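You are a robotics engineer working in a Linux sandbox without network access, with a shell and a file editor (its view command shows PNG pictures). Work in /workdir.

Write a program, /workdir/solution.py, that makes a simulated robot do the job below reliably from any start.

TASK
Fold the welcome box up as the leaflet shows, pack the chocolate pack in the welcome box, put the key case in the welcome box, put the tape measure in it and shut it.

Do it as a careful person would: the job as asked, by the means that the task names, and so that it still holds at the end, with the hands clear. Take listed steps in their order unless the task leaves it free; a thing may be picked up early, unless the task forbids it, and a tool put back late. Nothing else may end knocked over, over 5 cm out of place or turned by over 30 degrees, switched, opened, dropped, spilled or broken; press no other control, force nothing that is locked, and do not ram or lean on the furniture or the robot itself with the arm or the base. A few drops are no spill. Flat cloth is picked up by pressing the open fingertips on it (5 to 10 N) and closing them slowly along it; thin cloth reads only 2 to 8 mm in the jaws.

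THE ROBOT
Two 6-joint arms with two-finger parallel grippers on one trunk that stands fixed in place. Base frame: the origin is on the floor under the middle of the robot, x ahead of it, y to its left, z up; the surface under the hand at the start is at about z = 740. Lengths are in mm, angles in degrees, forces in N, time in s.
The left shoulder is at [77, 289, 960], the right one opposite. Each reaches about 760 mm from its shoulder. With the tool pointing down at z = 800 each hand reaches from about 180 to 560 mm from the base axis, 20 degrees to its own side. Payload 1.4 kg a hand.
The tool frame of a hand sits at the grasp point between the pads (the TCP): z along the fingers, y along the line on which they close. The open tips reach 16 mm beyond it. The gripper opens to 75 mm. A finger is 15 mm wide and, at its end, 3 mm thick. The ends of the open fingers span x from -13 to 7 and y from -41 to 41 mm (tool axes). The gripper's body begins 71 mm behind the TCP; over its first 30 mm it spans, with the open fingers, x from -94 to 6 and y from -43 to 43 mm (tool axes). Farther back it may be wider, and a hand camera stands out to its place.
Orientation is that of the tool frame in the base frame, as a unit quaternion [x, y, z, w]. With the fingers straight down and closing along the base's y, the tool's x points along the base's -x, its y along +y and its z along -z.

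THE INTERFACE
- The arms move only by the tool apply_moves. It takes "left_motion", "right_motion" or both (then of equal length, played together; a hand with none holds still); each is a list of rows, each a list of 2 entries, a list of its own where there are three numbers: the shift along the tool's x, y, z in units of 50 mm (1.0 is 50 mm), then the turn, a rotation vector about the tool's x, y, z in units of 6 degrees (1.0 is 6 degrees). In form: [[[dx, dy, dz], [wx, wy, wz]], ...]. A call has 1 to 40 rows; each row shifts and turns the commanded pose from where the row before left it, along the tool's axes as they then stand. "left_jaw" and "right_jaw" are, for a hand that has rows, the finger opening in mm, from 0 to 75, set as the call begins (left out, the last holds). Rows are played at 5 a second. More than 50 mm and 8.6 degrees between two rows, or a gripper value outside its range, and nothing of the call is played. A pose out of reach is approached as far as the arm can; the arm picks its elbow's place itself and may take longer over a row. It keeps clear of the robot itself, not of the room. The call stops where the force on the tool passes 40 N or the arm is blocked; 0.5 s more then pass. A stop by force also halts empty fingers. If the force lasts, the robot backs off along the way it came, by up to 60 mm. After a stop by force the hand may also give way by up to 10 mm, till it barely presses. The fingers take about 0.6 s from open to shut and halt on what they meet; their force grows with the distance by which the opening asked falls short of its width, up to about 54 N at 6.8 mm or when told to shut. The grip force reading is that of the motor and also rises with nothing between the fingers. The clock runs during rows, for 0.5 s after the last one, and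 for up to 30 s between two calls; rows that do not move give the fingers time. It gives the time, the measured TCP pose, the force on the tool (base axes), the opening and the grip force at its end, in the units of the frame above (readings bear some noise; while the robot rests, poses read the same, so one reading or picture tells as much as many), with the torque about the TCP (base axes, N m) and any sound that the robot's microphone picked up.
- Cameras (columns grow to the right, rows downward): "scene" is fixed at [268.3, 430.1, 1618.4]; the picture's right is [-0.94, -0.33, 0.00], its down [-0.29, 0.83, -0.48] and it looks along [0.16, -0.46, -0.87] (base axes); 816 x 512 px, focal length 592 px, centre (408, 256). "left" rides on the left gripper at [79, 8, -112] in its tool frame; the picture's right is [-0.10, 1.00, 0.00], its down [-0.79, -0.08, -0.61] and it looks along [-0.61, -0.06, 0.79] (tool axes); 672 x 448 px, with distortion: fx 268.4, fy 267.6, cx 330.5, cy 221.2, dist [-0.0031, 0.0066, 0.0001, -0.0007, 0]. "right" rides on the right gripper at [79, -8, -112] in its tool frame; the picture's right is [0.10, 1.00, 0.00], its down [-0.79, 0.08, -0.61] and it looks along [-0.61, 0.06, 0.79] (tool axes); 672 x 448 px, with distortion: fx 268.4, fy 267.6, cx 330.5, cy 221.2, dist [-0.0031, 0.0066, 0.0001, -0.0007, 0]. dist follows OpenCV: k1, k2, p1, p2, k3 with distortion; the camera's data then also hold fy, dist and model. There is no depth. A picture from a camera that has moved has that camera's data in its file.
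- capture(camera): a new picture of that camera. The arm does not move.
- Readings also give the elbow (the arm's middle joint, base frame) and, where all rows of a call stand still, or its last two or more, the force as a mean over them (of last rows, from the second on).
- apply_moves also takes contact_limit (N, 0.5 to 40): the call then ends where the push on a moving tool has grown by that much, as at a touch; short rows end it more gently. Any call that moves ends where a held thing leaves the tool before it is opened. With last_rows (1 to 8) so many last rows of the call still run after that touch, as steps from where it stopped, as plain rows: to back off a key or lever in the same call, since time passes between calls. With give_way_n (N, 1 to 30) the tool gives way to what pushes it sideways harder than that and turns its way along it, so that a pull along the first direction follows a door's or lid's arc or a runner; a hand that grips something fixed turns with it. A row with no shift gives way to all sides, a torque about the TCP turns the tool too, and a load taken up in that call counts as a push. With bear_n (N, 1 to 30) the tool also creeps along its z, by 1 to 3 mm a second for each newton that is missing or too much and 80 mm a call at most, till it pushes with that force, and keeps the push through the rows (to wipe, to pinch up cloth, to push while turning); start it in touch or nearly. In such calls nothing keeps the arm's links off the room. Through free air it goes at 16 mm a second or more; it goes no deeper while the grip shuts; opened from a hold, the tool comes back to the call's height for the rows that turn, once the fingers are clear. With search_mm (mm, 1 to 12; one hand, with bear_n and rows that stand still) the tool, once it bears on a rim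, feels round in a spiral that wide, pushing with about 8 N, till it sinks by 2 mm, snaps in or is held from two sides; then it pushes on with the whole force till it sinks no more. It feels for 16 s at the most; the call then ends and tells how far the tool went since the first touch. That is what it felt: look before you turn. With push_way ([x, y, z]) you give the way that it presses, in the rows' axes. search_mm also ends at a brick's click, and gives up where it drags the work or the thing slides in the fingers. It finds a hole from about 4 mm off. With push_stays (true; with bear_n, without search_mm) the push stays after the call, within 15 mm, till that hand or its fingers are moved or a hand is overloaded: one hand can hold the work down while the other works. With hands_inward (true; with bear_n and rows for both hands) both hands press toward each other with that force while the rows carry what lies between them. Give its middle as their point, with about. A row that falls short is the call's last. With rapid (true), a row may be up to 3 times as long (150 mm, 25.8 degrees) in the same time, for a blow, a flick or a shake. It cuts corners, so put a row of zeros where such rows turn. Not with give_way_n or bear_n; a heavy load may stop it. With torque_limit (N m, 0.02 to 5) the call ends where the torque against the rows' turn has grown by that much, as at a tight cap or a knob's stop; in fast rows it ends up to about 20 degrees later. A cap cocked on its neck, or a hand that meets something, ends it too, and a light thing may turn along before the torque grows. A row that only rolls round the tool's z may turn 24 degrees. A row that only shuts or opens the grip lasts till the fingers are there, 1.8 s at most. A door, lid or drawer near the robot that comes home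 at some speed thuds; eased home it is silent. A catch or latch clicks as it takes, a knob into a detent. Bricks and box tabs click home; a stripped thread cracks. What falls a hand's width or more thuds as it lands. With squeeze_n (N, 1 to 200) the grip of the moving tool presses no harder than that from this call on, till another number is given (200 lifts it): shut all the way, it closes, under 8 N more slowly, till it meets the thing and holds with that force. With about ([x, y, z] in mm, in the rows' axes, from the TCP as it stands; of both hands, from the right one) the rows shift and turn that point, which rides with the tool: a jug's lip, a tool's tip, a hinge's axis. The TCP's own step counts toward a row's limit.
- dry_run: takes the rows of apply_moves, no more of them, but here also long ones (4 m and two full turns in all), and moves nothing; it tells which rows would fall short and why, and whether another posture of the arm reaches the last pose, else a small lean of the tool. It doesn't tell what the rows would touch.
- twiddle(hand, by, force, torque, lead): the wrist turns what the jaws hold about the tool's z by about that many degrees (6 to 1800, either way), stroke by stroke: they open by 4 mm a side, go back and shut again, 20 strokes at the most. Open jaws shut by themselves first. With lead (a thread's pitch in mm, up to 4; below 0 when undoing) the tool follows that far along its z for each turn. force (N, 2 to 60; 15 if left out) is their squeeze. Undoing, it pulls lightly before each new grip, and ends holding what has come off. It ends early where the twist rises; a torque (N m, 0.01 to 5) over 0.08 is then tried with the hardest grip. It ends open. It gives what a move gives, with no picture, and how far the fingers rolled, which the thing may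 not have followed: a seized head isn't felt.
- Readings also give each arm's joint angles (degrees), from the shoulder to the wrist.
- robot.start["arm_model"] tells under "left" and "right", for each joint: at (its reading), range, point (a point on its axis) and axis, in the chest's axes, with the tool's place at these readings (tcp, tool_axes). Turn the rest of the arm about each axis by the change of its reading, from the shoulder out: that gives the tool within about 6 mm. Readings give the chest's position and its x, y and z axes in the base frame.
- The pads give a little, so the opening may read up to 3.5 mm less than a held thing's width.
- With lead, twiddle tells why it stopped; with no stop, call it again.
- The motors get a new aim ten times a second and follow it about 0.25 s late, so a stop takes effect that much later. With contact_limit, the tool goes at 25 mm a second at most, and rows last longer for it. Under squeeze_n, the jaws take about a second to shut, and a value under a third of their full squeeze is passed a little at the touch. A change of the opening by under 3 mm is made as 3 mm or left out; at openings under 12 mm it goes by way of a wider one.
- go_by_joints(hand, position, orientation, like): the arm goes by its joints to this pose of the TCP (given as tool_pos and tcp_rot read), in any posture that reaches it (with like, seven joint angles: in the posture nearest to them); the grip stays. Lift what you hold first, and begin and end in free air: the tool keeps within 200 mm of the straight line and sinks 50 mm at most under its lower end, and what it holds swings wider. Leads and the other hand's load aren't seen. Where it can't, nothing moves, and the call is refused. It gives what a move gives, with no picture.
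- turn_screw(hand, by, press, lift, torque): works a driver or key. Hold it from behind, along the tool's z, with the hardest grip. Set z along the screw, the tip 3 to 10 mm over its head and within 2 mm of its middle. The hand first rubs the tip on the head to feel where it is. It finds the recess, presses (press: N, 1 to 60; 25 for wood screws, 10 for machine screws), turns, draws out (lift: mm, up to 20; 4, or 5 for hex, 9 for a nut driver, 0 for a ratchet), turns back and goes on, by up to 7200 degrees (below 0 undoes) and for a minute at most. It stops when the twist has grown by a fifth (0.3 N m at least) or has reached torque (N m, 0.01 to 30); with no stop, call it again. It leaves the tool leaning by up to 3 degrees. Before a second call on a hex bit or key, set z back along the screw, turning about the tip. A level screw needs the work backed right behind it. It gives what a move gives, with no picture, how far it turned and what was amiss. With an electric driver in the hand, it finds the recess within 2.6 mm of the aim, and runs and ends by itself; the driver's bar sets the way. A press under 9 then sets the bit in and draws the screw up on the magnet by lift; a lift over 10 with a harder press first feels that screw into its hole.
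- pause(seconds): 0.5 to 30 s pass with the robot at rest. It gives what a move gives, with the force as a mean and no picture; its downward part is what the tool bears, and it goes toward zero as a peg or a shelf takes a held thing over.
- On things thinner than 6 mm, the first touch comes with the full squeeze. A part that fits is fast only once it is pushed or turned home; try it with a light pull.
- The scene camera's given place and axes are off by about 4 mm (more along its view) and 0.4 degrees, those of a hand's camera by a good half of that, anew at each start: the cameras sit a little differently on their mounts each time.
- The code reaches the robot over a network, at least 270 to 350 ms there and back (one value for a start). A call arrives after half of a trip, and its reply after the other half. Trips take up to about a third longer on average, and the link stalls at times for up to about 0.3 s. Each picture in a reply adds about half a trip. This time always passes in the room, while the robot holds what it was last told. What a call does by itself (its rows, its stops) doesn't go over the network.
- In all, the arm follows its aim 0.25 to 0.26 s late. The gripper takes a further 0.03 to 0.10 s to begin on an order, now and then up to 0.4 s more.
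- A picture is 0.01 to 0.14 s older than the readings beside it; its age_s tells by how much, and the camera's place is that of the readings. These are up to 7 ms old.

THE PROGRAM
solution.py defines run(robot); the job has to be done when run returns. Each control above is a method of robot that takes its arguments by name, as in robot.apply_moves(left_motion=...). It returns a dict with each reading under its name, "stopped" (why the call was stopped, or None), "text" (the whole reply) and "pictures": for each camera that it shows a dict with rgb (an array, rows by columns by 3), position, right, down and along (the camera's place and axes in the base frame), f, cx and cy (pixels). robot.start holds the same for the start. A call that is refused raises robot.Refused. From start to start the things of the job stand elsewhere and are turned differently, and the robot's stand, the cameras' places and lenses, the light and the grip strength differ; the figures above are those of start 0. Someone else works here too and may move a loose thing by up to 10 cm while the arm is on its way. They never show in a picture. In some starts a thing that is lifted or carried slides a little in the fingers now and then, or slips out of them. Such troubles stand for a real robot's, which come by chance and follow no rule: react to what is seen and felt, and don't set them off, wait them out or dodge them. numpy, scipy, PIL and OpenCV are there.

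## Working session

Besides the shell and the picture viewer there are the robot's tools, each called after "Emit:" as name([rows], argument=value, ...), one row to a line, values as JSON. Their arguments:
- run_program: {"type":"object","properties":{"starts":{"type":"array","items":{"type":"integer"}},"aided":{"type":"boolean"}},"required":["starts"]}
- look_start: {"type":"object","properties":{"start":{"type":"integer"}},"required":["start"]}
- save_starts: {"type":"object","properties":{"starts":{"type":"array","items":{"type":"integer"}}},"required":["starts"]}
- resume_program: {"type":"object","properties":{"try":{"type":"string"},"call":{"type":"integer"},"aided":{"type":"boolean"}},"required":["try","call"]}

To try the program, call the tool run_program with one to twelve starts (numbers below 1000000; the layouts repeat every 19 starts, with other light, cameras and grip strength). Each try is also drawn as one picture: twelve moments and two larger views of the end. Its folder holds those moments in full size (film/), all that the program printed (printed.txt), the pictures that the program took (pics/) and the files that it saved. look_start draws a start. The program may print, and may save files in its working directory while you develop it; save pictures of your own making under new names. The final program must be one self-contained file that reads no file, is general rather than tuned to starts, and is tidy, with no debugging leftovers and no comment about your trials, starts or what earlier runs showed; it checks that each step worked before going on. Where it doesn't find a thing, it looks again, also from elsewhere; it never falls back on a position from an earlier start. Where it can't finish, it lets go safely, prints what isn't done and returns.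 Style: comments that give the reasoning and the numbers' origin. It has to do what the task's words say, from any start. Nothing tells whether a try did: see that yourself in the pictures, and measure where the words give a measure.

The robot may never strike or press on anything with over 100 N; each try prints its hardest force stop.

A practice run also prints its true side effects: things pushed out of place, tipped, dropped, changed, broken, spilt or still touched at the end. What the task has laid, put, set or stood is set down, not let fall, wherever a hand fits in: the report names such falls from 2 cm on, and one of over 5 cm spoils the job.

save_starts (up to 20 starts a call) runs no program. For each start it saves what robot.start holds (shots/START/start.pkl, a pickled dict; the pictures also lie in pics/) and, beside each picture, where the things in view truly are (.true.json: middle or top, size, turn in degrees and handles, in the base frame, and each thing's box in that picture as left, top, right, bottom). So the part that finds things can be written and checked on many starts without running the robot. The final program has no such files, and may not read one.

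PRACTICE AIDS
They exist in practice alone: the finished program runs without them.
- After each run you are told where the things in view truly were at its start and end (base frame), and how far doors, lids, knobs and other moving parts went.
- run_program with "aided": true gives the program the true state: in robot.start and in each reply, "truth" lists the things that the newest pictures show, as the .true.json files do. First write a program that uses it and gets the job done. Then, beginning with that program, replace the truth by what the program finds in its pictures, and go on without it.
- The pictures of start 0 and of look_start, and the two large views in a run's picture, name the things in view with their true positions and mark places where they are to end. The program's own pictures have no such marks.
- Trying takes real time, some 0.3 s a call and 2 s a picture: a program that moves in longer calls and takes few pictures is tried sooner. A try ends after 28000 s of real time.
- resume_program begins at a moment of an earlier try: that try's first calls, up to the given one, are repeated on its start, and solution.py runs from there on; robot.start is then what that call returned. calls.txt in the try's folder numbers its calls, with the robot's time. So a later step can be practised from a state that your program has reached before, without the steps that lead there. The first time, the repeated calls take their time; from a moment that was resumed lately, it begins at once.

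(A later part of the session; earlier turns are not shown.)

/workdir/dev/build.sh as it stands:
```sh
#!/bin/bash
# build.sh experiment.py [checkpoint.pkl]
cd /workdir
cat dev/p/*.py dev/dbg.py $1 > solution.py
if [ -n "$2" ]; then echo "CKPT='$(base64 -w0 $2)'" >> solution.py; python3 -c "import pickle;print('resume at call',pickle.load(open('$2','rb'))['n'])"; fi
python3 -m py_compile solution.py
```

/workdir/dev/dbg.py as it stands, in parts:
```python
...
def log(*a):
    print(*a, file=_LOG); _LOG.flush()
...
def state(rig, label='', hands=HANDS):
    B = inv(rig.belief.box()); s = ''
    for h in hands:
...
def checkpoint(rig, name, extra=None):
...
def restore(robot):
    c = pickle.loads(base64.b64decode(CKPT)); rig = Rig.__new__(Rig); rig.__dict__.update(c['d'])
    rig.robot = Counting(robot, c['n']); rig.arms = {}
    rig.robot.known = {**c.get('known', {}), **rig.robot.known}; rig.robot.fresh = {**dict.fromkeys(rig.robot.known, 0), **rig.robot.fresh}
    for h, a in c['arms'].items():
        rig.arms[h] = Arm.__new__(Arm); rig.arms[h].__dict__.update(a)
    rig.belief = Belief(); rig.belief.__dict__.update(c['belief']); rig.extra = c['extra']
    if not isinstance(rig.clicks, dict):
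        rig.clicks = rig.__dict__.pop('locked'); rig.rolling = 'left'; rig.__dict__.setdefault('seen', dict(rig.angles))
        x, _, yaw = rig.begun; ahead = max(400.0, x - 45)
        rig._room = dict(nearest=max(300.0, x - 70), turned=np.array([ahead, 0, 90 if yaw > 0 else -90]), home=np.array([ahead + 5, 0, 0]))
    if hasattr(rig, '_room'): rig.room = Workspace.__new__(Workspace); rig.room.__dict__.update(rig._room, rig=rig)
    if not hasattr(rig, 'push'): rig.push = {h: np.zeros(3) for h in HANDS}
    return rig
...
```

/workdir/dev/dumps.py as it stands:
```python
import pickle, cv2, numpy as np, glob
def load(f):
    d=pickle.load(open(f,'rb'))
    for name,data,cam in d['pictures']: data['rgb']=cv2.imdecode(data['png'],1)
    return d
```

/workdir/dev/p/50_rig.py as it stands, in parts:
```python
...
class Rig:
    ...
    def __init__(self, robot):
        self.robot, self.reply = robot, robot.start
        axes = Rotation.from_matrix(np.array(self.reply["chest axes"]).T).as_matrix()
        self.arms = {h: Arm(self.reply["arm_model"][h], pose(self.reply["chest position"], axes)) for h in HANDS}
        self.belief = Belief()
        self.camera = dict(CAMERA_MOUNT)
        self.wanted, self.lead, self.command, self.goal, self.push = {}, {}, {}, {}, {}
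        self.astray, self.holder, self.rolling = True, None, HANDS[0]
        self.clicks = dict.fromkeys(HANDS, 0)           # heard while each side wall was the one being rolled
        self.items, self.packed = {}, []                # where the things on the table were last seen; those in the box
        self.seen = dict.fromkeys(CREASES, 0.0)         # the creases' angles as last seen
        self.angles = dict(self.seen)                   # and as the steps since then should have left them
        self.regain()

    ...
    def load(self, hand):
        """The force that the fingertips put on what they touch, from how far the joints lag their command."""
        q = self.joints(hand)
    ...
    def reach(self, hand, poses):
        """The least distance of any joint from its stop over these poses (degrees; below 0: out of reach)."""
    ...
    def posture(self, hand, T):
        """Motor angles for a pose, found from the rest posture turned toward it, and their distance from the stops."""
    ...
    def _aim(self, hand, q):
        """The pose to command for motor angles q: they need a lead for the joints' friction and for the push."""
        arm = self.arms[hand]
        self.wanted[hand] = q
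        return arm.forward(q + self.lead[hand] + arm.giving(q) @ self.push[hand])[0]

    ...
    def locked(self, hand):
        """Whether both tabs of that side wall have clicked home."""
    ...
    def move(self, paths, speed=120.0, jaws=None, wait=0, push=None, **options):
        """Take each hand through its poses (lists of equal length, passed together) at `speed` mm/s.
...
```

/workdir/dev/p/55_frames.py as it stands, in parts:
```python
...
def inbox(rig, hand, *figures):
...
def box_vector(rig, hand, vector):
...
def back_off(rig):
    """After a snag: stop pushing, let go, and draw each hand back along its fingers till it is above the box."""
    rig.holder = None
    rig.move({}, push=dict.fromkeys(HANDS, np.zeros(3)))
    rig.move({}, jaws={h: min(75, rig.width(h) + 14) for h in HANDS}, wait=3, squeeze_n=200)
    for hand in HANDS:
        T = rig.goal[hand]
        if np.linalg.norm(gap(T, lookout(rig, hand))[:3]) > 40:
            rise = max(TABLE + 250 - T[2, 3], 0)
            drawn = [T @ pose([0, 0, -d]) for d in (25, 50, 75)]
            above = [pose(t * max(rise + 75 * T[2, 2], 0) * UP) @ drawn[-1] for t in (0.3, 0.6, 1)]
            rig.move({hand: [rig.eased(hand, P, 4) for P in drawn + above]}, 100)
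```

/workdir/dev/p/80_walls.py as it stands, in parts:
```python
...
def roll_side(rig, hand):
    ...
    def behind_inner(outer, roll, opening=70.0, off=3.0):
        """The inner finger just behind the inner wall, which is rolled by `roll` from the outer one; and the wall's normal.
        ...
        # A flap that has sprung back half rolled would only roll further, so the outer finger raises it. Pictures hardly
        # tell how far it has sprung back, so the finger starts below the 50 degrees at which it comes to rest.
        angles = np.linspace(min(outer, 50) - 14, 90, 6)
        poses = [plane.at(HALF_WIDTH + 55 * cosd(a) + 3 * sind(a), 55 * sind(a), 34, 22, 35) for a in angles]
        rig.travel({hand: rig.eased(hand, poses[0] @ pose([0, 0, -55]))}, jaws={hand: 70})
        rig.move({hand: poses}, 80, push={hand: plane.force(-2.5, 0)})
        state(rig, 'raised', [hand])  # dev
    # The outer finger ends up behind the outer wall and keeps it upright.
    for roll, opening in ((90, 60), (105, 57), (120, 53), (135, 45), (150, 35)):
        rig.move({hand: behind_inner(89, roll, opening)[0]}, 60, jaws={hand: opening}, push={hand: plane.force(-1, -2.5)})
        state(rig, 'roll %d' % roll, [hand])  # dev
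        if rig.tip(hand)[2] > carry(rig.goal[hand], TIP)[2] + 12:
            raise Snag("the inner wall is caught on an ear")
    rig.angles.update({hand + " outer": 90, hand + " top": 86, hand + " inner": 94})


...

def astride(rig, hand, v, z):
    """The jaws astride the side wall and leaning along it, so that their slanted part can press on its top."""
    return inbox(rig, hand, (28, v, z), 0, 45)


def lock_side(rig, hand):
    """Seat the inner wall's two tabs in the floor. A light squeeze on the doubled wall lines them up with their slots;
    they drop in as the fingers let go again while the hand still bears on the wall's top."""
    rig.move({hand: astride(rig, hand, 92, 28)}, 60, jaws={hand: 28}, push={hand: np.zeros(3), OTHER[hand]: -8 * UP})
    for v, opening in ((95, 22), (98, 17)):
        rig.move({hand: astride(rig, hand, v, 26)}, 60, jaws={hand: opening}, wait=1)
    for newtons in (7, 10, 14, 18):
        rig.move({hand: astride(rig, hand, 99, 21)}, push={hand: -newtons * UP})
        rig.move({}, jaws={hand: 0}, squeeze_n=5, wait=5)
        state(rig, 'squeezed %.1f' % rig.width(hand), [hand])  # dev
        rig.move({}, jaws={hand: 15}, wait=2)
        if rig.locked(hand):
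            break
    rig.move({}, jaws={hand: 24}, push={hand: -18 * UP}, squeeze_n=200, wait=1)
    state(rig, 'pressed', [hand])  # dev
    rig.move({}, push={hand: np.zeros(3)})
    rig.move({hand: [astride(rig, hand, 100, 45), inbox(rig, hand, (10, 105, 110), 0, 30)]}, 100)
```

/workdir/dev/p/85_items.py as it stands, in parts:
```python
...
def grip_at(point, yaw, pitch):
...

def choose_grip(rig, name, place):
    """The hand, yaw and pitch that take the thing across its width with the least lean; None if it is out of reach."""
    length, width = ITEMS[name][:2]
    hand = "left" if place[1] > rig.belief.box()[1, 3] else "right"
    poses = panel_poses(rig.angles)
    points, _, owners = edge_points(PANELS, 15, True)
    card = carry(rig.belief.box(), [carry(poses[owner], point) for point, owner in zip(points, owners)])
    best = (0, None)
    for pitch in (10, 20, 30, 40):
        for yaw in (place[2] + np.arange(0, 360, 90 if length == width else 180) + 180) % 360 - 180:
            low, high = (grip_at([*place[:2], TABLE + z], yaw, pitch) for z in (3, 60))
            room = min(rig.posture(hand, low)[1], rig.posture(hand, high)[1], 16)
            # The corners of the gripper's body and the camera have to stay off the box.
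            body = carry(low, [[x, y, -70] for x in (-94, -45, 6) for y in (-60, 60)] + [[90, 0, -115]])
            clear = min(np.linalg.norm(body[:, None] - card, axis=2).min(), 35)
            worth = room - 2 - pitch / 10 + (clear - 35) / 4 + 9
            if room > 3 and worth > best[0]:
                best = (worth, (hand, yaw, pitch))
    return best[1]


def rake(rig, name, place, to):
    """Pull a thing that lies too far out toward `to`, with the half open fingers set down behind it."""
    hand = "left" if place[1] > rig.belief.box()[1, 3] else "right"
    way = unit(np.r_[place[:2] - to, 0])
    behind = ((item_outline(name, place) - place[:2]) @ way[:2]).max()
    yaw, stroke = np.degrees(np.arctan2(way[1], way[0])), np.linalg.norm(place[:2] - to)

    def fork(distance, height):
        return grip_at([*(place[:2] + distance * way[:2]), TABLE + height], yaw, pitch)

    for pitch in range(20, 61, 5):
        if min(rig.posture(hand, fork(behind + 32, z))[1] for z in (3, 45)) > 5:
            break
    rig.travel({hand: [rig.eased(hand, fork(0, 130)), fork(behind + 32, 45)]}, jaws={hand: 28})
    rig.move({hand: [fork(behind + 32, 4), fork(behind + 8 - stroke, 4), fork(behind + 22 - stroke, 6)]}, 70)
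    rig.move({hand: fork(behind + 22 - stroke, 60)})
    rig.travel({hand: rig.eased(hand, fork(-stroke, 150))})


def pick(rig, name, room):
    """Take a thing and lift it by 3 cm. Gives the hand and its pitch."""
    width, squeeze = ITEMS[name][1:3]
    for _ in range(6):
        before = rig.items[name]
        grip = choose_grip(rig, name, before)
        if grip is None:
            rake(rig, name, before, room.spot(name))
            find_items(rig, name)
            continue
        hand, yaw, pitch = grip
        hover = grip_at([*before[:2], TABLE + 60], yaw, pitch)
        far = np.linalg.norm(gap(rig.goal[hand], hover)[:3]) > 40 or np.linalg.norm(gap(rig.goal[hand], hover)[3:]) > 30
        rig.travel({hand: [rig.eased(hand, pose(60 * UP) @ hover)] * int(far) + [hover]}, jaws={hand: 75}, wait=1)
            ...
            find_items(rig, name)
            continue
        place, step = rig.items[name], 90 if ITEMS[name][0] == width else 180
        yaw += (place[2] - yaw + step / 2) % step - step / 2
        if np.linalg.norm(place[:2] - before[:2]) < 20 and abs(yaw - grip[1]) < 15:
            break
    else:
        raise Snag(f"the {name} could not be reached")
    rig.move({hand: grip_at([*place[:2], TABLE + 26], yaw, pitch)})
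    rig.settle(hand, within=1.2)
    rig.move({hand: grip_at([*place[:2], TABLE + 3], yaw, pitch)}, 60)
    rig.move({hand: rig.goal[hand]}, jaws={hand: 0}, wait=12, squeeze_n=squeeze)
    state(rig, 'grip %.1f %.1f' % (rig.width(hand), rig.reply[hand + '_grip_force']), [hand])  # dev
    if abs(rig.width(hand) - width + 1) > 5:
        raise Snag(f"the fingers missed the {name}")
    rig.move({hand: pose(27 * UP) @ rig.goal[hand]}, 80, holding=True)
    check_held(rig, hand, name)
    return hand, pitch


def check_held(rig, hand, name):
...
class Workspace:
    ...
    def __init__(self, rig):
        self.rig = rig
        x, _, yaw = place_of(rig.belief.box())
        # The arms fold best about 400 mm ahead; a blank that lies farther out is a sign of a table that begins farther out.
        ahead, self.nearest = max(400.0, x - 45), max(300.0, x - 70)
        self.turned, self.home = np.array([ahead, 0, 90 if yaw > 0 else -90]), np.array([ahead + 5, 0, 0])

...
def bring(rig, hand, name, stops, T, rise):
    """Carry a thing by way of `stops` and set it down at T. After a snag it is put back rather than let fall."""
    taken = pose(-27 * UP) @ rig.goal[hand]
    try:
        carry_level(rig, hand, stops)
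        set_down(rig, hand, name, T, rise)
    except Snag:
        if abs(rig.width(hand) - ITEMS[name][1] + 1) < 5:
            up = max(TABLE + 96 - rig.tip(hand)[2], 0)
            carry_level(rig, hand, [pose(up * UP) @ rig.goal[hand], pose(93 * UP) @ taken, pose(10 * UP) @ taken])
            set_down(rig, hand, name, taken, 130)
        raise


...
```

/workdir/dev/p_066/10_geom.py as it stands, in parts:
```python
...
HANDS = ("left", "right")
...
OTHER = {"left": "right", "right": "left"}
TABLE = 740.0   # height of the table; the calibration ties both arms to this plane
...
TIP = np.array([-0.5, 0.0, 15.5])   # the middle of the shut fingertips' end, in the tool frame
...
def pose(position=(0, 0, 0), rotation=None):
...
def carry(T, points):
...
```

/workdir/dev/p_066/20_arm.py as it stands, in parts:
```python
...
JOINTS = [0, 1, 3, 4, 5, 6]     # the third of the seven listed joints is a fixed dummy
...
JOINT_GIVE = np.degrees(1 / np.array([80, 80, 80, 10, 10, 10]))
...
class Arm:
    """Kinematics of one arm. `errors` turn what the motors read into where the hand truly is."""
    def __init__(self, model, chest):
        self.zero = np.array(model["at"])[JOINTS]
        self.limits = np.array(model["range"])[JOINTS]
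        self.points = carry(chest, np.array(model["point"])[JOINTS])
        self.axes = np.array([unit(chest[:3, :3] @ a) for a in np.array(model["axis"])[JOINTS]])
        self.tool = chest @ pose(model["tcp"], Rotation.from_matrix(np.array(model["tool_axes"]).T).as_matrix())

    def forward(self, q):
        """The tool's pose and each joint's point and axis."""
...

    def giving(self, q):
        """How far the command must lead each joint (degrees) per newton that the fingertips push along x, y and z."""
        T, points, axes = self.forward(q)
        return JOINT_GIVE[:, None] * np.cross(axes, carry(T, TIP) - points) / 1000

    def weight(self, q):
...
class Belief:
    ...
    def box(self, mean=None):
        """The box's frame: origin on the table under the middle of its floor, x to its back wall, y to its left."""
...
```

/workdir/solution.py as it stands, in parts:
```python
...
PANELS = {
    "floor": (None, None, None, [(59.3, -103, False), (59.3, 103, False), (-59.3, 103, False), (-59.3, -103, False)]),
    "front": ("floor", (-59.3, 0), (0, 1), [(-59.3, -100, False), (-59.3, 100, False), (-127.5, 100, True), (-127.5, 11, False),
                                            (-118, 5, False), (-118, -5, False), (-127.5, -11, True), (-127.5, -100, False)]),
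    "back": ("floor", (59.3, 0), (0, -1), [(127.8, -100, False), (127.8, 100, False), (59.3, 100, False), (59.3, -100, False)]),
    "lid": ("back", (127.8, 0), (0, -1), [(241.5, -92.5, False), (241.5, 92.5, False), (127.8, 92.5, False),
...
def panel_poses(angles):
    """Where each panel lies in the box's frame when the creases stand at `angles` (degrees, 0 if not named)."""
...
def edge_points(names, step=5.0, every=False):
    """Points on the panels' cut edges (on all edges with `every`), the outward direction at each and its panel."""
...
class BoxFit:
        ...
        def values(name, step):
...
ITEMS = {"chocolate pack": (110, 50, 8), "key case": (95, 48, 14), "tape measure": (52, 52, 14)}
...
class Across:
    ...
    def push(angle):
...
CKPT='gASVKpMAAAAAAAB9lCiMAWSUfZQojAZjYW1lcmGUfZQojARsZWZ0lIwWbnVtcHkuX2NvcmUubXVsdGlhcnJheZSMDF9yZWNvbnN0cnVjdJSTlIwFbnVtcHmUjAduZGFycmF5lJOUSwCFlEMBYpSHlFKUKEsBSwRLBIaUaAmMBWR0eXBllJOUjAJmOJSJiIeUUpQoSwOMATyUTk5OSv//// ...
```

Emit:
resume_program(try="066_start0", call=73, aided=true)

```text
start 0: the program ran to its end; ended at 153 s after 14 calls; force stops 0; side effects: none; picture: runs/067_start0/film.png
truly, at the start (base frame, mm): welcome box middle [377.0, -37.0, 741.0], turned -113.0 degrees; chocolate pack middle [398.0, -338.0, 748.0], turned -22.0 degrees; welcome box inside top [381.0, -38.0, 743.0], turned -113.0 degrees; key case middle [340.0, 260.0, 748.0], turned -136.0 degrees; tape measure middle [578.0, 116.0, 748.0], turned 88.0 degrees; welcome box right outer wall middle [324.0, -164.0, 741.0], turned to -0.0 degrees (shut 90.0, open 0.0); welcome box right front ear middle [243.0, -117.0, 741.0], turned to -0.0 degrees (shut 90.0, open 0.0); welcome box right wall top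 middle [309.0, -199.0, 741.0], turned to 0.0 degrees (shut 90.0, open 0.0); welcome box right inner wall middle [294.0, -233.0, 741.0], turned to 0.0 degrees (shut 90.0, open 0.0); welcome box left front ear middle [341.0, 116.0, 741.0], turned to -0.0 degrees (shut 90.0, open 0.0); welcome box right back ear middle [413.0, -189.0, 741.0], turned to 0.0 degrees (shut 90.0, open 0.0); welcome box front wall middle [291.0, 0.0, 741.0], turned to 0.0 degrees (shut 90.0, open 0.0); welcome box back wall middle [464.0, -73.0, 741.0], turned to -0.0 degrees (shut 90.0, open 0.0); welcome box left outer wall middle [431.0, 90.0, 741.0], turned to -0.0 degrees (shut 90.0, open 0.0); welcome box left wall top middle [445.0, 125.0, 741.0], turned to 0.0 degrees (shut 90.0, open 0.0); welcome box left inner wall middle [460.0, 160.0, 741.0], turned to 0.0 degrees (shut 90.0, open 0.0)
truly, at the end (base frame, mm): welcome box middle [377.0, -37.0, 741.0], turned -113.0 degrees; chocolate pack middle [400.0, -448.0, 748.0], turned 5.0 degrees; welcome box inside top [381.0, -38.0, 743.0], turned -113.0 degrees; key case middle [319.0, 347.0, 748.0], turned 161.0 degrees; tape measure middle [578.0, 116.0, 748.0], turned 88.0 degrees; welcome box left back ear middle [511.0, 44.0, 741.0], turned to 0.0 degrees (shut 90.0, open 0.0); welcome box left inner wall middle [460.0, 160.0, 741.0], turned to 0.0 degrees (shut 90.0, open 0.0); welcome box left wall top middle [445.0, 125.0, 741.0], turned to 0.0 degrees (shut 90.0, open 0.0); welcome box left outer wall middle [431.0, 90.0, 741.0], turned to -0.0 degrees (shut 90.0, open 0.0); welcome box left lid wing middle [594.0, 0.0, 741.0], turned to 0.0 degrees (shut 90.0, open 0.0); welcome box back wall middle [464.0, -73.0, 741.0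], turned to -0.0 degrees (shut 90.0, open 0.0); welcome box lid middle [548.0, -109.0, 741.0], turned to -0.0 degrees (shut 90.0, open 0.0); welcome box right inner wall middle [294.0, -233.0, 741.0], turned to 0.0 degrees (shut 90.0, open 0.0); welcome box right lid wing middle [503.0, -217.0, 741.0], turned to 0.0 degrees (shut 90.0, open 0.0); welcome box right back ear middle [413.0, -189.0, 741.0], turned to 0.0 degrees (shut 90.0, open 0.0); welcome box right wall top middle [309.0, -199.0, 741.0], turned to 0.0 degrees (shut 90.0, open 0.0)
truly, parts that move: welcome box right outer wall turns from 90 (shut) to 0 (open) degrees: -0 at the start, -0 to -0 on the way, -0 at the end; welcome box right front ear turns from 90 (shut) to 0 (open) degrees: -0 at the start, -0 to -0 on the way, -0 at the end; welcome box right wall top turns from 90 (shut) to 0 (open) degrees: 0 at the start, 0 to 0 on the way, 0 at the end; welcome box right inner wall turns from 90 (shut) to 0 (open) degrees: 0 at the start, 0 to 0 on the way, 0 at the end; welcome box left front ear turns from 90 (shut) to 0 (open) degrees: -0 at the start, -0 to -0 on the way, -0 at the end; welcome box right back ear turns from 90 (shut) to 0 (open) degrees: 0 at the start, 0 to 0 on the way, 0 at the end; welcome box front wall turns from 90 (shut) to 0 (open) degrees: 0 at the start, 0 to 0 on the way, 0 at the end; welcome box back wall turns from 90 (shut) to 0 (open) degrees: -0 at the start, -0 to -0 on the way, -0 at the end
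```

```bash
cd /workdir; cat $(ls -td runs/*/ | head -1)/log.txt | cut -c1-330
```

```text
[560.7 119.5  65.5] left -24.5 10
begin t 133.9 tip [301.1 351.9 876. ] cmd-read [ 0.3 -0.8  1.2  0.4  0.2 -0. ] q [-9.7, -5.4, 0.0, 127.5, 42.9, 87.1, -30.0] want [ -9.9  -5.3 128.   42.6  87.1 -30.2] F [0.1, -0.2, 0.2] [-0.03, -0.01, 0.03]
hover t 139.3 tip [558.7 121.4 795.8] cmd-read [ 4.3  0.4  2.5  0.   0.2 -0. ] q [21.6, 68.9, 0.0, 33.4, 61.9, 91.1, -5.5] want [21.7 70.2 29.8 64.2 91.  -5.7] F [-1.7, 1.4, -1.1] [-0.01, 0.03, -0.01]
   #75 left tape measure fit 0.73 at (611,103,0) err (43,-18,1)
wait t 141.3 tip [559.7 121.  796.7] cmd-read [ 3.1  0.4  1.8 -0.  -0.  -0.2] q [21.6, 68.9, 0.0, 33.3, 61.8, 91.1, -5.5] want [21.7 70.2 29.8 64.2 91.  -5.7] F [-2.6, 1.0, -0.4] [0.0, -0.04, -0.01]
   #77 left tape measure fit 0.90 at (581,115,-4) err (13,-6,-2)
wait t 143.2 tip [559.9 120.9 796.9] cmd-read [ 2.8  0.5  1.6 -0.  -0.  -0.2] q [21.6, 68.9, 0.0, 33.2, 61.8, 91.1, -5.5] want [21.7 70.2 29.8 64.2 91.  -5.7] F [-2.2, 0.6, -0.3] [0.04, -0.02, 0.01]
   #79 left tape measure fit 0.90 at (580,116,-2) err (12,-5,-1)
wait t 145.2 tip [560.  120.9 796.9] cmd-read [ 2.7  0.5  1.6 -0.1 -0.1 -0.2] q [21.6, 68.9, 0.0, 33.2, 61.8, 91.1, -5.5] want [21.7 70.2 29.8 64.2 91.  -5.7] F [-2.0, 0.4, 0.3] [-0.03, -0.01, -0.03]
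   #81 left tape measure fit 0.90 at (581,115,-2) err (13,-6,-1)
up t 147.9 tip [564.1 119.2 896.1] cmd-read [ 6.9 -0.1 25.6  0.1  0.7 -0.1] q [21.7, 59.1, 0.0, 30.2, 67.5, 91.3, -5.4] want [21.7 59.6 23.3 73.1 91.1 -5.7] F [-15.4, 6.2, -6.7] [-0.03, -0.13, -0.01]
   #83 left tape measure fit 0.70 at (620,100,4) err (52,-21,5)
wait t 150.3 tip [555.4 122.7 875.3] cmd-read [23.4 -1.7 42.3  0.4  4.  -0.1] q [21.6, 59.8, 0.0, 33.2, 67.0, 91.2, -5.5] want [21.7 59.6 23.3 73.1 91.1 -5.7] F [3.4, -0.3, 0.0] [-0.01, 0.05, 0.02]
   #85 left tape measure fit 0.90 at (570,121,-2) err (2,0,-1)
wait t 152.2 tip [554.1 123.3 873.3] cmd-read [25.4 -1.9 43.7  0.4  4.4 -0.1] q [21.6, 59.8, 0.0, 33.7, 67.0, 91.2, -5.5] want [21.7 59.6 23.3 73.1 91.1 -5.7] F [3.8, -1.7, 0.4] [0.02, 0.04, 0.0]
   #87 left tape measure fit 0.91 at (580,116,-1) err (12,-5,0)
end  box 377,-37,741 y-23 t0 t 152.2
```

```bash
cd /workdir; cat > /tmp/el.py <<'E'
exec(open('/workdir/dev/vt.py').read().split("if __name__")[0])
st=pickle.load(open('shots/0/start.pkl','rb'))
a=Arm(st['arm_model']['left'],pose(st['chest position'],np.eye(3))); print(a.limits.T); print(a.points); print(a.axes)
for e in range(0,70,5):
    q=a.zero.copy(); q[2]=e; T,p,_=a.forward(q); print(e,np.linalg.norm(p[3]-p[1]).round(1),np.linalg.norm(p[4]-p[1]).round(1),end=' | ')
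E
python3 /tmp/el.py; grep -h "out of reach" runs/*/log.txt | sed -E 's/#[0-9]+//; s/[0-9.]+ mm.*//; s/rows? [0-9, to]+//g' | sort | uniq -c
```

```text
[[-148.  -88.    2.  -88.    2. -118.]
 [ 173.  118.  175.   88.  178.  118.]]
[[  60.3  300.   919.2]
 [  77.2  289.3  960.1]
 [ 145.2  246.2 1211.5]
 [ 358.2  111.5 1222. ]
 [ 392.5   89.8 1148.6]
 [ 359.6  110.7 1112.7]]
[[ 0.   0.  -1. ]
 [ 0.5  0.8  0. ]
 [ 0.5  0.8  0. ]
 [ 0.5  0.8  0. ]
 [ 0.8 -0.5  0. ]
 [-0.   0.   1. ]]
0 512.5 563.3 | 5 514.7 562.6 | 10 515.9 560.8 | 15 516.2 558.0 | 20 515.4 554.1 | 25 513.7 549.1 | 30 511.0 543.2 | 35 507.4 536.2 | 40 502.7 528.1 | 45 497.2 519.1 | 50 490.6 509.1 | 55 483.1 498.2 | 60 474.8 486.2 | 65 465.5 473.4 |       9     ["left hand out of reach, approached as far as the arm can: (: the arm would meet the robot's body; short by 
      3     ['left hand out of reach, approached as far as the arm can: (: the arm would meet the other arm; short by 
```

```bash
cd /workdir; cat > dev/ed.py <<'E'
def sub(f, a, b, n=1):
    f = f if '/' in f else '/workdir/dev/p/' + f
    s=open(f).read(); assert s.count(a)>=1, (f,a); open(f,'w').write(s.replace(a,b) if n==0 else s.replace(a,b,n))
def between(f, a, b, new):
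    f = f if '/' in f else '/workdir/dev/p/' + f
    s=open(f).read(); i=s.index(a); j=s.index(b,i) if b else len(s); open(f,'w').write(s[:i]+new+s[j:])
E
python3 - <<'E'
import sys; sys.path.insert(0,'/workdir/dev')
from ed import *
sub('20_arm.py','''        self.limits = np.array(model["range"])[JOINTS]
''','''        self.limits = np.array(model["range"], float)[JOINTS]
        self.limits[2, 0] = 36      # nearer to full stretch than 33 degrees at the elbow, the arm shakes and falls short
''')
sub('20_arm.py','''    def giving(self, q):
        """How far the command must lead each joint (degrees) per newton that the fingertips push along x, y and z."""
        T, points, axes = self.forward(q)
        return JOINT_GIVE[:, None] * np.cross(axes, carry(T, TIP) - points) / 1000
''','''    def giving(self, q, on_tool=TIP):
        """How far the command must lead each joint (degrees) per newton that a point of the tool pushes along x, y and z."""
        T, points, axes = self.forward(q)
        return JOINT_GIVE[:, None] * np.cross(axes, carry(T, on_tool) - points) / 1000
''')
sub('10_geom.py','''UP = np''','''PALM = np.array([6.0, 0.0, -71.0])  # the edge of the gripper's body between the fingers, on the camera's side
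UP = np''')
sub('50_rig.py','arm.giving(q) @ self.push[hand])[0]','arm.giving(q, self.bearing[hand]) @ self.push[hand])[0]')
sub('50_rig.py','''        self.items, self.packed =''','''        self.bearing = dict.fromkeys(HANDS, TIP)        # the point of each tool that pushes
        self.items, self.packed =''')
sub('55_frames.py','''    rig.holder = None
''','''    rig.holder, rig.bearing = None, dict.fromkeys(HANDS, TIP)
''')
sub('80_walls.py','''    for roll, opening in ((90, 60), (105, 57), (120, 53), (135, 45), (150, 35)):
        rig.move({hand: behind_inner(89, roll, opening)[0]}, 60,''','''    for roll, opening, u in ((90, 60, 0), (105, 57, 6), (120, 53, 15), (135, 45, 26), (150, 35, 38)):
        rig.move({hand: pose(box_vector(rig, hand, (u, 0, 0))) @ behind_inner(89, roll, opening)[0]}, 60,''')
between('80_walls.py','def astride',None,'''def astride(rig, hand, v, z):
    """The jaws astride the side wall and leaning along it, so that the palm can press on its top."""
    return inbox(rig, hand, (34, v, z), 0, 45)


def lock_side(rig, hand):
    """Seat the inner wall's two tabs in the floor.

    They scrape over the floor to their slots under a firm squeeze on the doubled wall. That also holds the inner wall up,
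    so they only drop in as the squeeze is eased while the palm bears on the wall's top."""
    rig.move({hand: astride(rig, hand, 92, 28)}, 60, jaws={hand: 28}, push={hand: np.zeros(3), OTHER[hand]: -12 * UP})
    rig.bearing[hand] = PALM
    for v, opening in ((95, 22), (98, 17)):
        rig.move({hand: astride(rig, hand, v, 24)}, 60, jaws={hand: opening}, wait=1)
    for squeeze, newtons in ((18, 8), (28, 12), (40, 16)):
        rig.move({hand: astride(rig, hand, 99, 20)}, push={hand: np.zeros(3)})
        rig.move({}, jaws={hand: 0}, squeeze_n=squeeze, wait=6)
        state(rig, 'firm %.1f %.1f' % (rig.width(hand), rig.reply[hand + '_grip_force']), [hand])  # dev
        rig.move({}, jaws={hand: 0}, squeeze_n=5, wait=2)
        rig.move({hand: astride(rig, hand, 99, 17)}, push={hand: -newtons * UP}, wait=5)
        state(rig, 'squeezed %.1f %.1f' % (rig.width(hand), rig.reply[hand + '_grip_force']), [hand])  # dev
        rig.move({}, jaws={hand: 15}, wait=2)
        state(rig, 'open', [hand])  # dev
        if rig.locked(hand):
            break
    rig.move({}, jaws={hand: 20}, squeeze_n=200)
    rig.move({}, push={hand: -20 * UP}, wait=3)
    state(rig, 'pressed', [hand])  # dev
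    rig.move({}, push={hand: np.zeros(3)})
    rig.bearing[hand] = TIP
    rig.move({hand: [astride(rig, hand, 100, 45), inbox(rig, hand, (10, 105, 110), 0, 30)]}, 100)
''')
# grips: keep off the shelf, and try another one after a failure
between('85_items.py','def choose_grip','def rake','''def off_shelf(T):
    """How far camera, gripper and wrist stay from the shelf that bears the arms, which reaches x = 160 and z = 919."""
    points = carry(T, [[79, 0, -112], [-94, 0, -86], [0, 0, -150], [0, 0, -230]])
    return (np.hypot(np.maximum(points[:, 0] - 160, 0), np.maximum(points[:, 2] - 919, 0)) - [30, 25, 55, 55]).min()


def choose_grip(rig, name, place, failed):
    """The hand, yaw and pitch that take the thing across its width with the least lean; None if it is out of reach."""
    length, width = ITEMS[name][:2]
    hand = "left" if place[1] > rig.belief.box()[1, 3] else "right"
    poses = panel_poses(rig.angles)
    points, _, owners = edge_points(PANELS, 15, True)
    card = carry(rig.belief.box(), [carry(poses[owner], point) for point, owner in zip(points, owners)])
    best = (-np.inf, None)
    for pitch in (0, 10, 20, 30, 40):
        for yaw in (place[2] + np.arange(0, 360, 90 if length == width else 180) + 180) % 360 - 180:
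            low, high = (grip_at([*place[:2], TABLE + z], yaw, pitch) for z in (3, 60))
            room = min(rig.posture(hand, low)[1], rig.posture(hand, high)[1], off_shelf(low) / 2, 16)
            # The corners of the gripper's body and the camera have to stay off the box.
            body = carry(low, [[x, y, -70] for x in (-94, -45, 6) for y in (-60, 60)] + [[90, 0, -115]])
            clear = min(np.linalg.norm(body[:, None] - card, axis=2).min(), 35)
            again = sum((abs(yaw - y) < 30) * (1 + (pitch == p)) for _, y, p in failed)
            worth = room - abs(pitch - 10) / 10 + clear / 4 - 5 * again
            if room > 3 and worth > best[0]:
                best = (worth, (hand, yaw, pitch))
    return best[1]


''')
sub('85_items.py','grip = choose_grip(rig, name, before)','grip = choose_grip(rig, name, before, room.failed[name])')
sub('85_items.py','''    rig.move({hand: grip_at([*place[:2], TABLE + 26]''','''    room.failed[name].append(grip)
    rig.move({hand: grip_at([*place[:2], TABLE + 26]''')
sub('85_items.py','''    check_held(rig, hand, name)
    return hand, pitch''','''    check_held(rig, hand, name)
    room.failed[name].clear()
    return hand, pitch''')
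sub('85_items.py','''        self.rig = rig
''','''        self.rig, self.failed = rig, {name: [] for name in ITEMS}      # the grips that did not get a thing up
''')
sub('85_items.py','''    taken = pose(-27 * UP) @ rig.goal[hand]
''','''    taken = pose(-27 * UP) @ rig.goal[hand]
    if taken[0, 3] < 295:       # away from the shelf first, or the camera would swing into it
        stops = [pose([300 - taken[0, 3], 0, 0]) @ rig.goal[hand]] + stops
''')
sub('/workdir/dev/dbg.py',"c = pickle.loads(base64.b64decode(CKPT));","c = min((pickle.loads(base64.b64decode(k)) for k in CKPT), key=lambda c: abs(c['d']['reply']['time_s'] - robot.start['time_s']) + abs(np.array(c['d']['reply']['left_tool_pos']) - robot.start['left_tool_pos']).sum());")
sub('/workdir/dev/dbg.py',"    if not hasattr(rig, 'push')","""    rig.__dict__.setdefault('bearing', dict.fromkeys(HANDS, TIP)); rig.room.__dict__.setdefault('failed', {n: [] for n in ITEMS})
    for a in rig.arms.values(): a.limits[2, 0] = 36
    if not hasattr(rig, 'push')""")
open('/workdir/dev/build.sh','w').write('''#!/bin/bash
# build.sh experiment.py [checkpoint.pkl ...]
cd /workdir
cat dev/p/*.py dev/dbg.py $1 > solution.py; shift
if [ -n "$1" ]; then echo "CKPT = []" >> solution.py; for c in "$@"; do echo "CKPT.append('$(base64 -w0 $c)')" >> solution.py; done; fi
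python3 -m py_compile solution.py
''')
open('/workdir/dev/lg.sh','w').write('''#!/bin/bash
# lg.sh run-prefix [pattern] : short log
cd /workdir; for d in runs/$1*; do echo "== $d"; grep -v "^sight\\|camera shift" $d/log.txt | grep "${2:-.}" | sed -E 's/ (L|R)(fe|be)=(8[3-9]|9[0-9])//g; s/ t0$//; s/,74[12] / /; s/; the commanded pose is now the measured one//; s/ \\(the readings are from after the stop\\)//; s/STOPPED stopped in/STOP/' | cut -c1-${3:-160}; done
''')
E
chmod +x dev/lg.sh; dev/build.sh dev/stub.py; python3 dev/dry.py 0 1 3 8 11 16 2>&1 | tail -40; for s in 0 1 3 8; do echo $s; ls runs/066_start$s | grep ck_ | tr '\n' ' '; done
```

```text
0
  aside chocolate pack [ 398. -338.  -22.] [ 396.  -448.     6.2]
  aside key case [ 340.  260. -136.] [308.  360.  -16.4]
  aside tape measure [578. 116.  88.] [508.  296.  -30.5]
1
  aside key case [566. 205.  32.] [492. 424. -14.]
3
  aside key case [ 399.  314. -151.] [404.  380.  -16.9]
  aside tape measure [ 472.  198. -135.] [472.  460.   -8.8]
8
  aside key case [245. 184.  92.] [316. 436.  -2.]
11
  aside chocolate pack [ 364. -328. -135.] [ 348.  -384.    13.7]
  raked key case [660. 268.  85.] [508. 268.]
16
  raked key case [ 684.  239. -138.] [484. 448.]
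  aside key case [ 684.  239. -138.] [484.  448.  -10.8]
  aside tape measure [435. 341. -34.] [396.  536.    5.1]
tight joints: {}
0
ck_040.pkl ck_058.pkl ck_073.pkl ck_083.pkl ck_099.pkl ck_112.pkl ck_144.pkl ck_166.pkl ck_175.pkl ck_184.pkl ck_207.pkl ck_230.pkl ck_242.pkl ck_300.pkl ck_341.pkl ck_378.pkl ck_387.pkl 1
ck_040.pkl ck_056.pkl ck_067.pkl ck_100.pkl ck_122.pkl ck_131.pkl ck_140.pkl ck_159.pkl ck_182.pkl ck_194.pkl ck_255.pkl ck_280.pkl ck_292.pkl ck_350.pkl ck_359.pkl ck_397.pkl ck_435.pkl 3
ck_040.pkl ck_056.pkl ck_074.pkl ck_085.pkl ck_115.pkl ck_137.pkl ck_146.pkl ck_155.pkl ck_174.pkl ck_197.pkl ck_209.pkl ck_270.pkl ck_308.pkl ck_346.pkl 8
ck_040.pkl ck_057.pkl ck_068.pkl ck_101.pkl ck_123.pkl ck_132.pkl ck_141.pkl ck_164.pkl ck_187.pkl ck_199.pkl ck_247.pkl ck_259.pkl ck_305.pkl ck_324.pkl ck_342.pkl ck_364.pkl ck_386.pkl ck_410.pkl ck_433.pkl 
```

```bash
cd /workdir; ls; ls dev dev/p; wc -l dev/p/*; ls -d */ | tail -20
```

```text
__pycache__
dev
pics
runs
shots
solution.py
start0
dev:
arc.py
build.sh
clear.py
dbg.py
dry.py
dumps.py
e1.py
e10.py
e11.py
e12.py
e13.py
e14.py
e15.py
e16.py
e17.py
e18.py
e19.py
e2.py
e20.py
e21.py
e22.py
e23.py
e24.py
e25.py
e26.py
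e27.py
e28.py
e29.py
e3.py
e4.py
e5.py
e6.py
e7.py
e8.py
e9.py
ed.py
it.py
kin.py
last.sh
lg.sh
lib0.py
lid.sh
lidh.py
mont.py
p
p_066
p_old
rect.py
stub.py
t1.py
t10.py
t11.py
t12.py
t13.py
t14.py
t15.py
t2.py
t3.py
t4.py
t5.py
t6.py
t7.py
t8.py
t9.py
vis0.py
vt.py

dev/p:
10_geom.py
20_arm.py
30_blank.py
40_vision.py
45_fingers.py
47_fit.py
48_things.py
50_rig.py
55_frames.py
60_survey.py
70_slide.py
75_across.py
80_walls.py
85_items.py
90_lid.py
99_run.py
    95 dev/p/10_geom.py
   122 dev/p/20_arm.py
    76 dev/p/30_blank.py
   126 dev/p/40_vision.py
    29 dev/p/45_fingers.py
   231 dev/p/47_fit.py
    75 dev/p/48_things.py
   298 dev/p/50_rig.py
   107 dev/p/55_frames.py
    66 dev/p/60_survey.py
    80 dev/p/70_slide.py
   114 dev/p/75_across.py
   265 dev/p/80_walls.py
   270 dev/p/85_items.py
   161 dev/p/90_lid.py
   138 dev/p/99_run.py
  2253 total
__pycache__/
dev/
pics/
runs/
shots/
start0/
```

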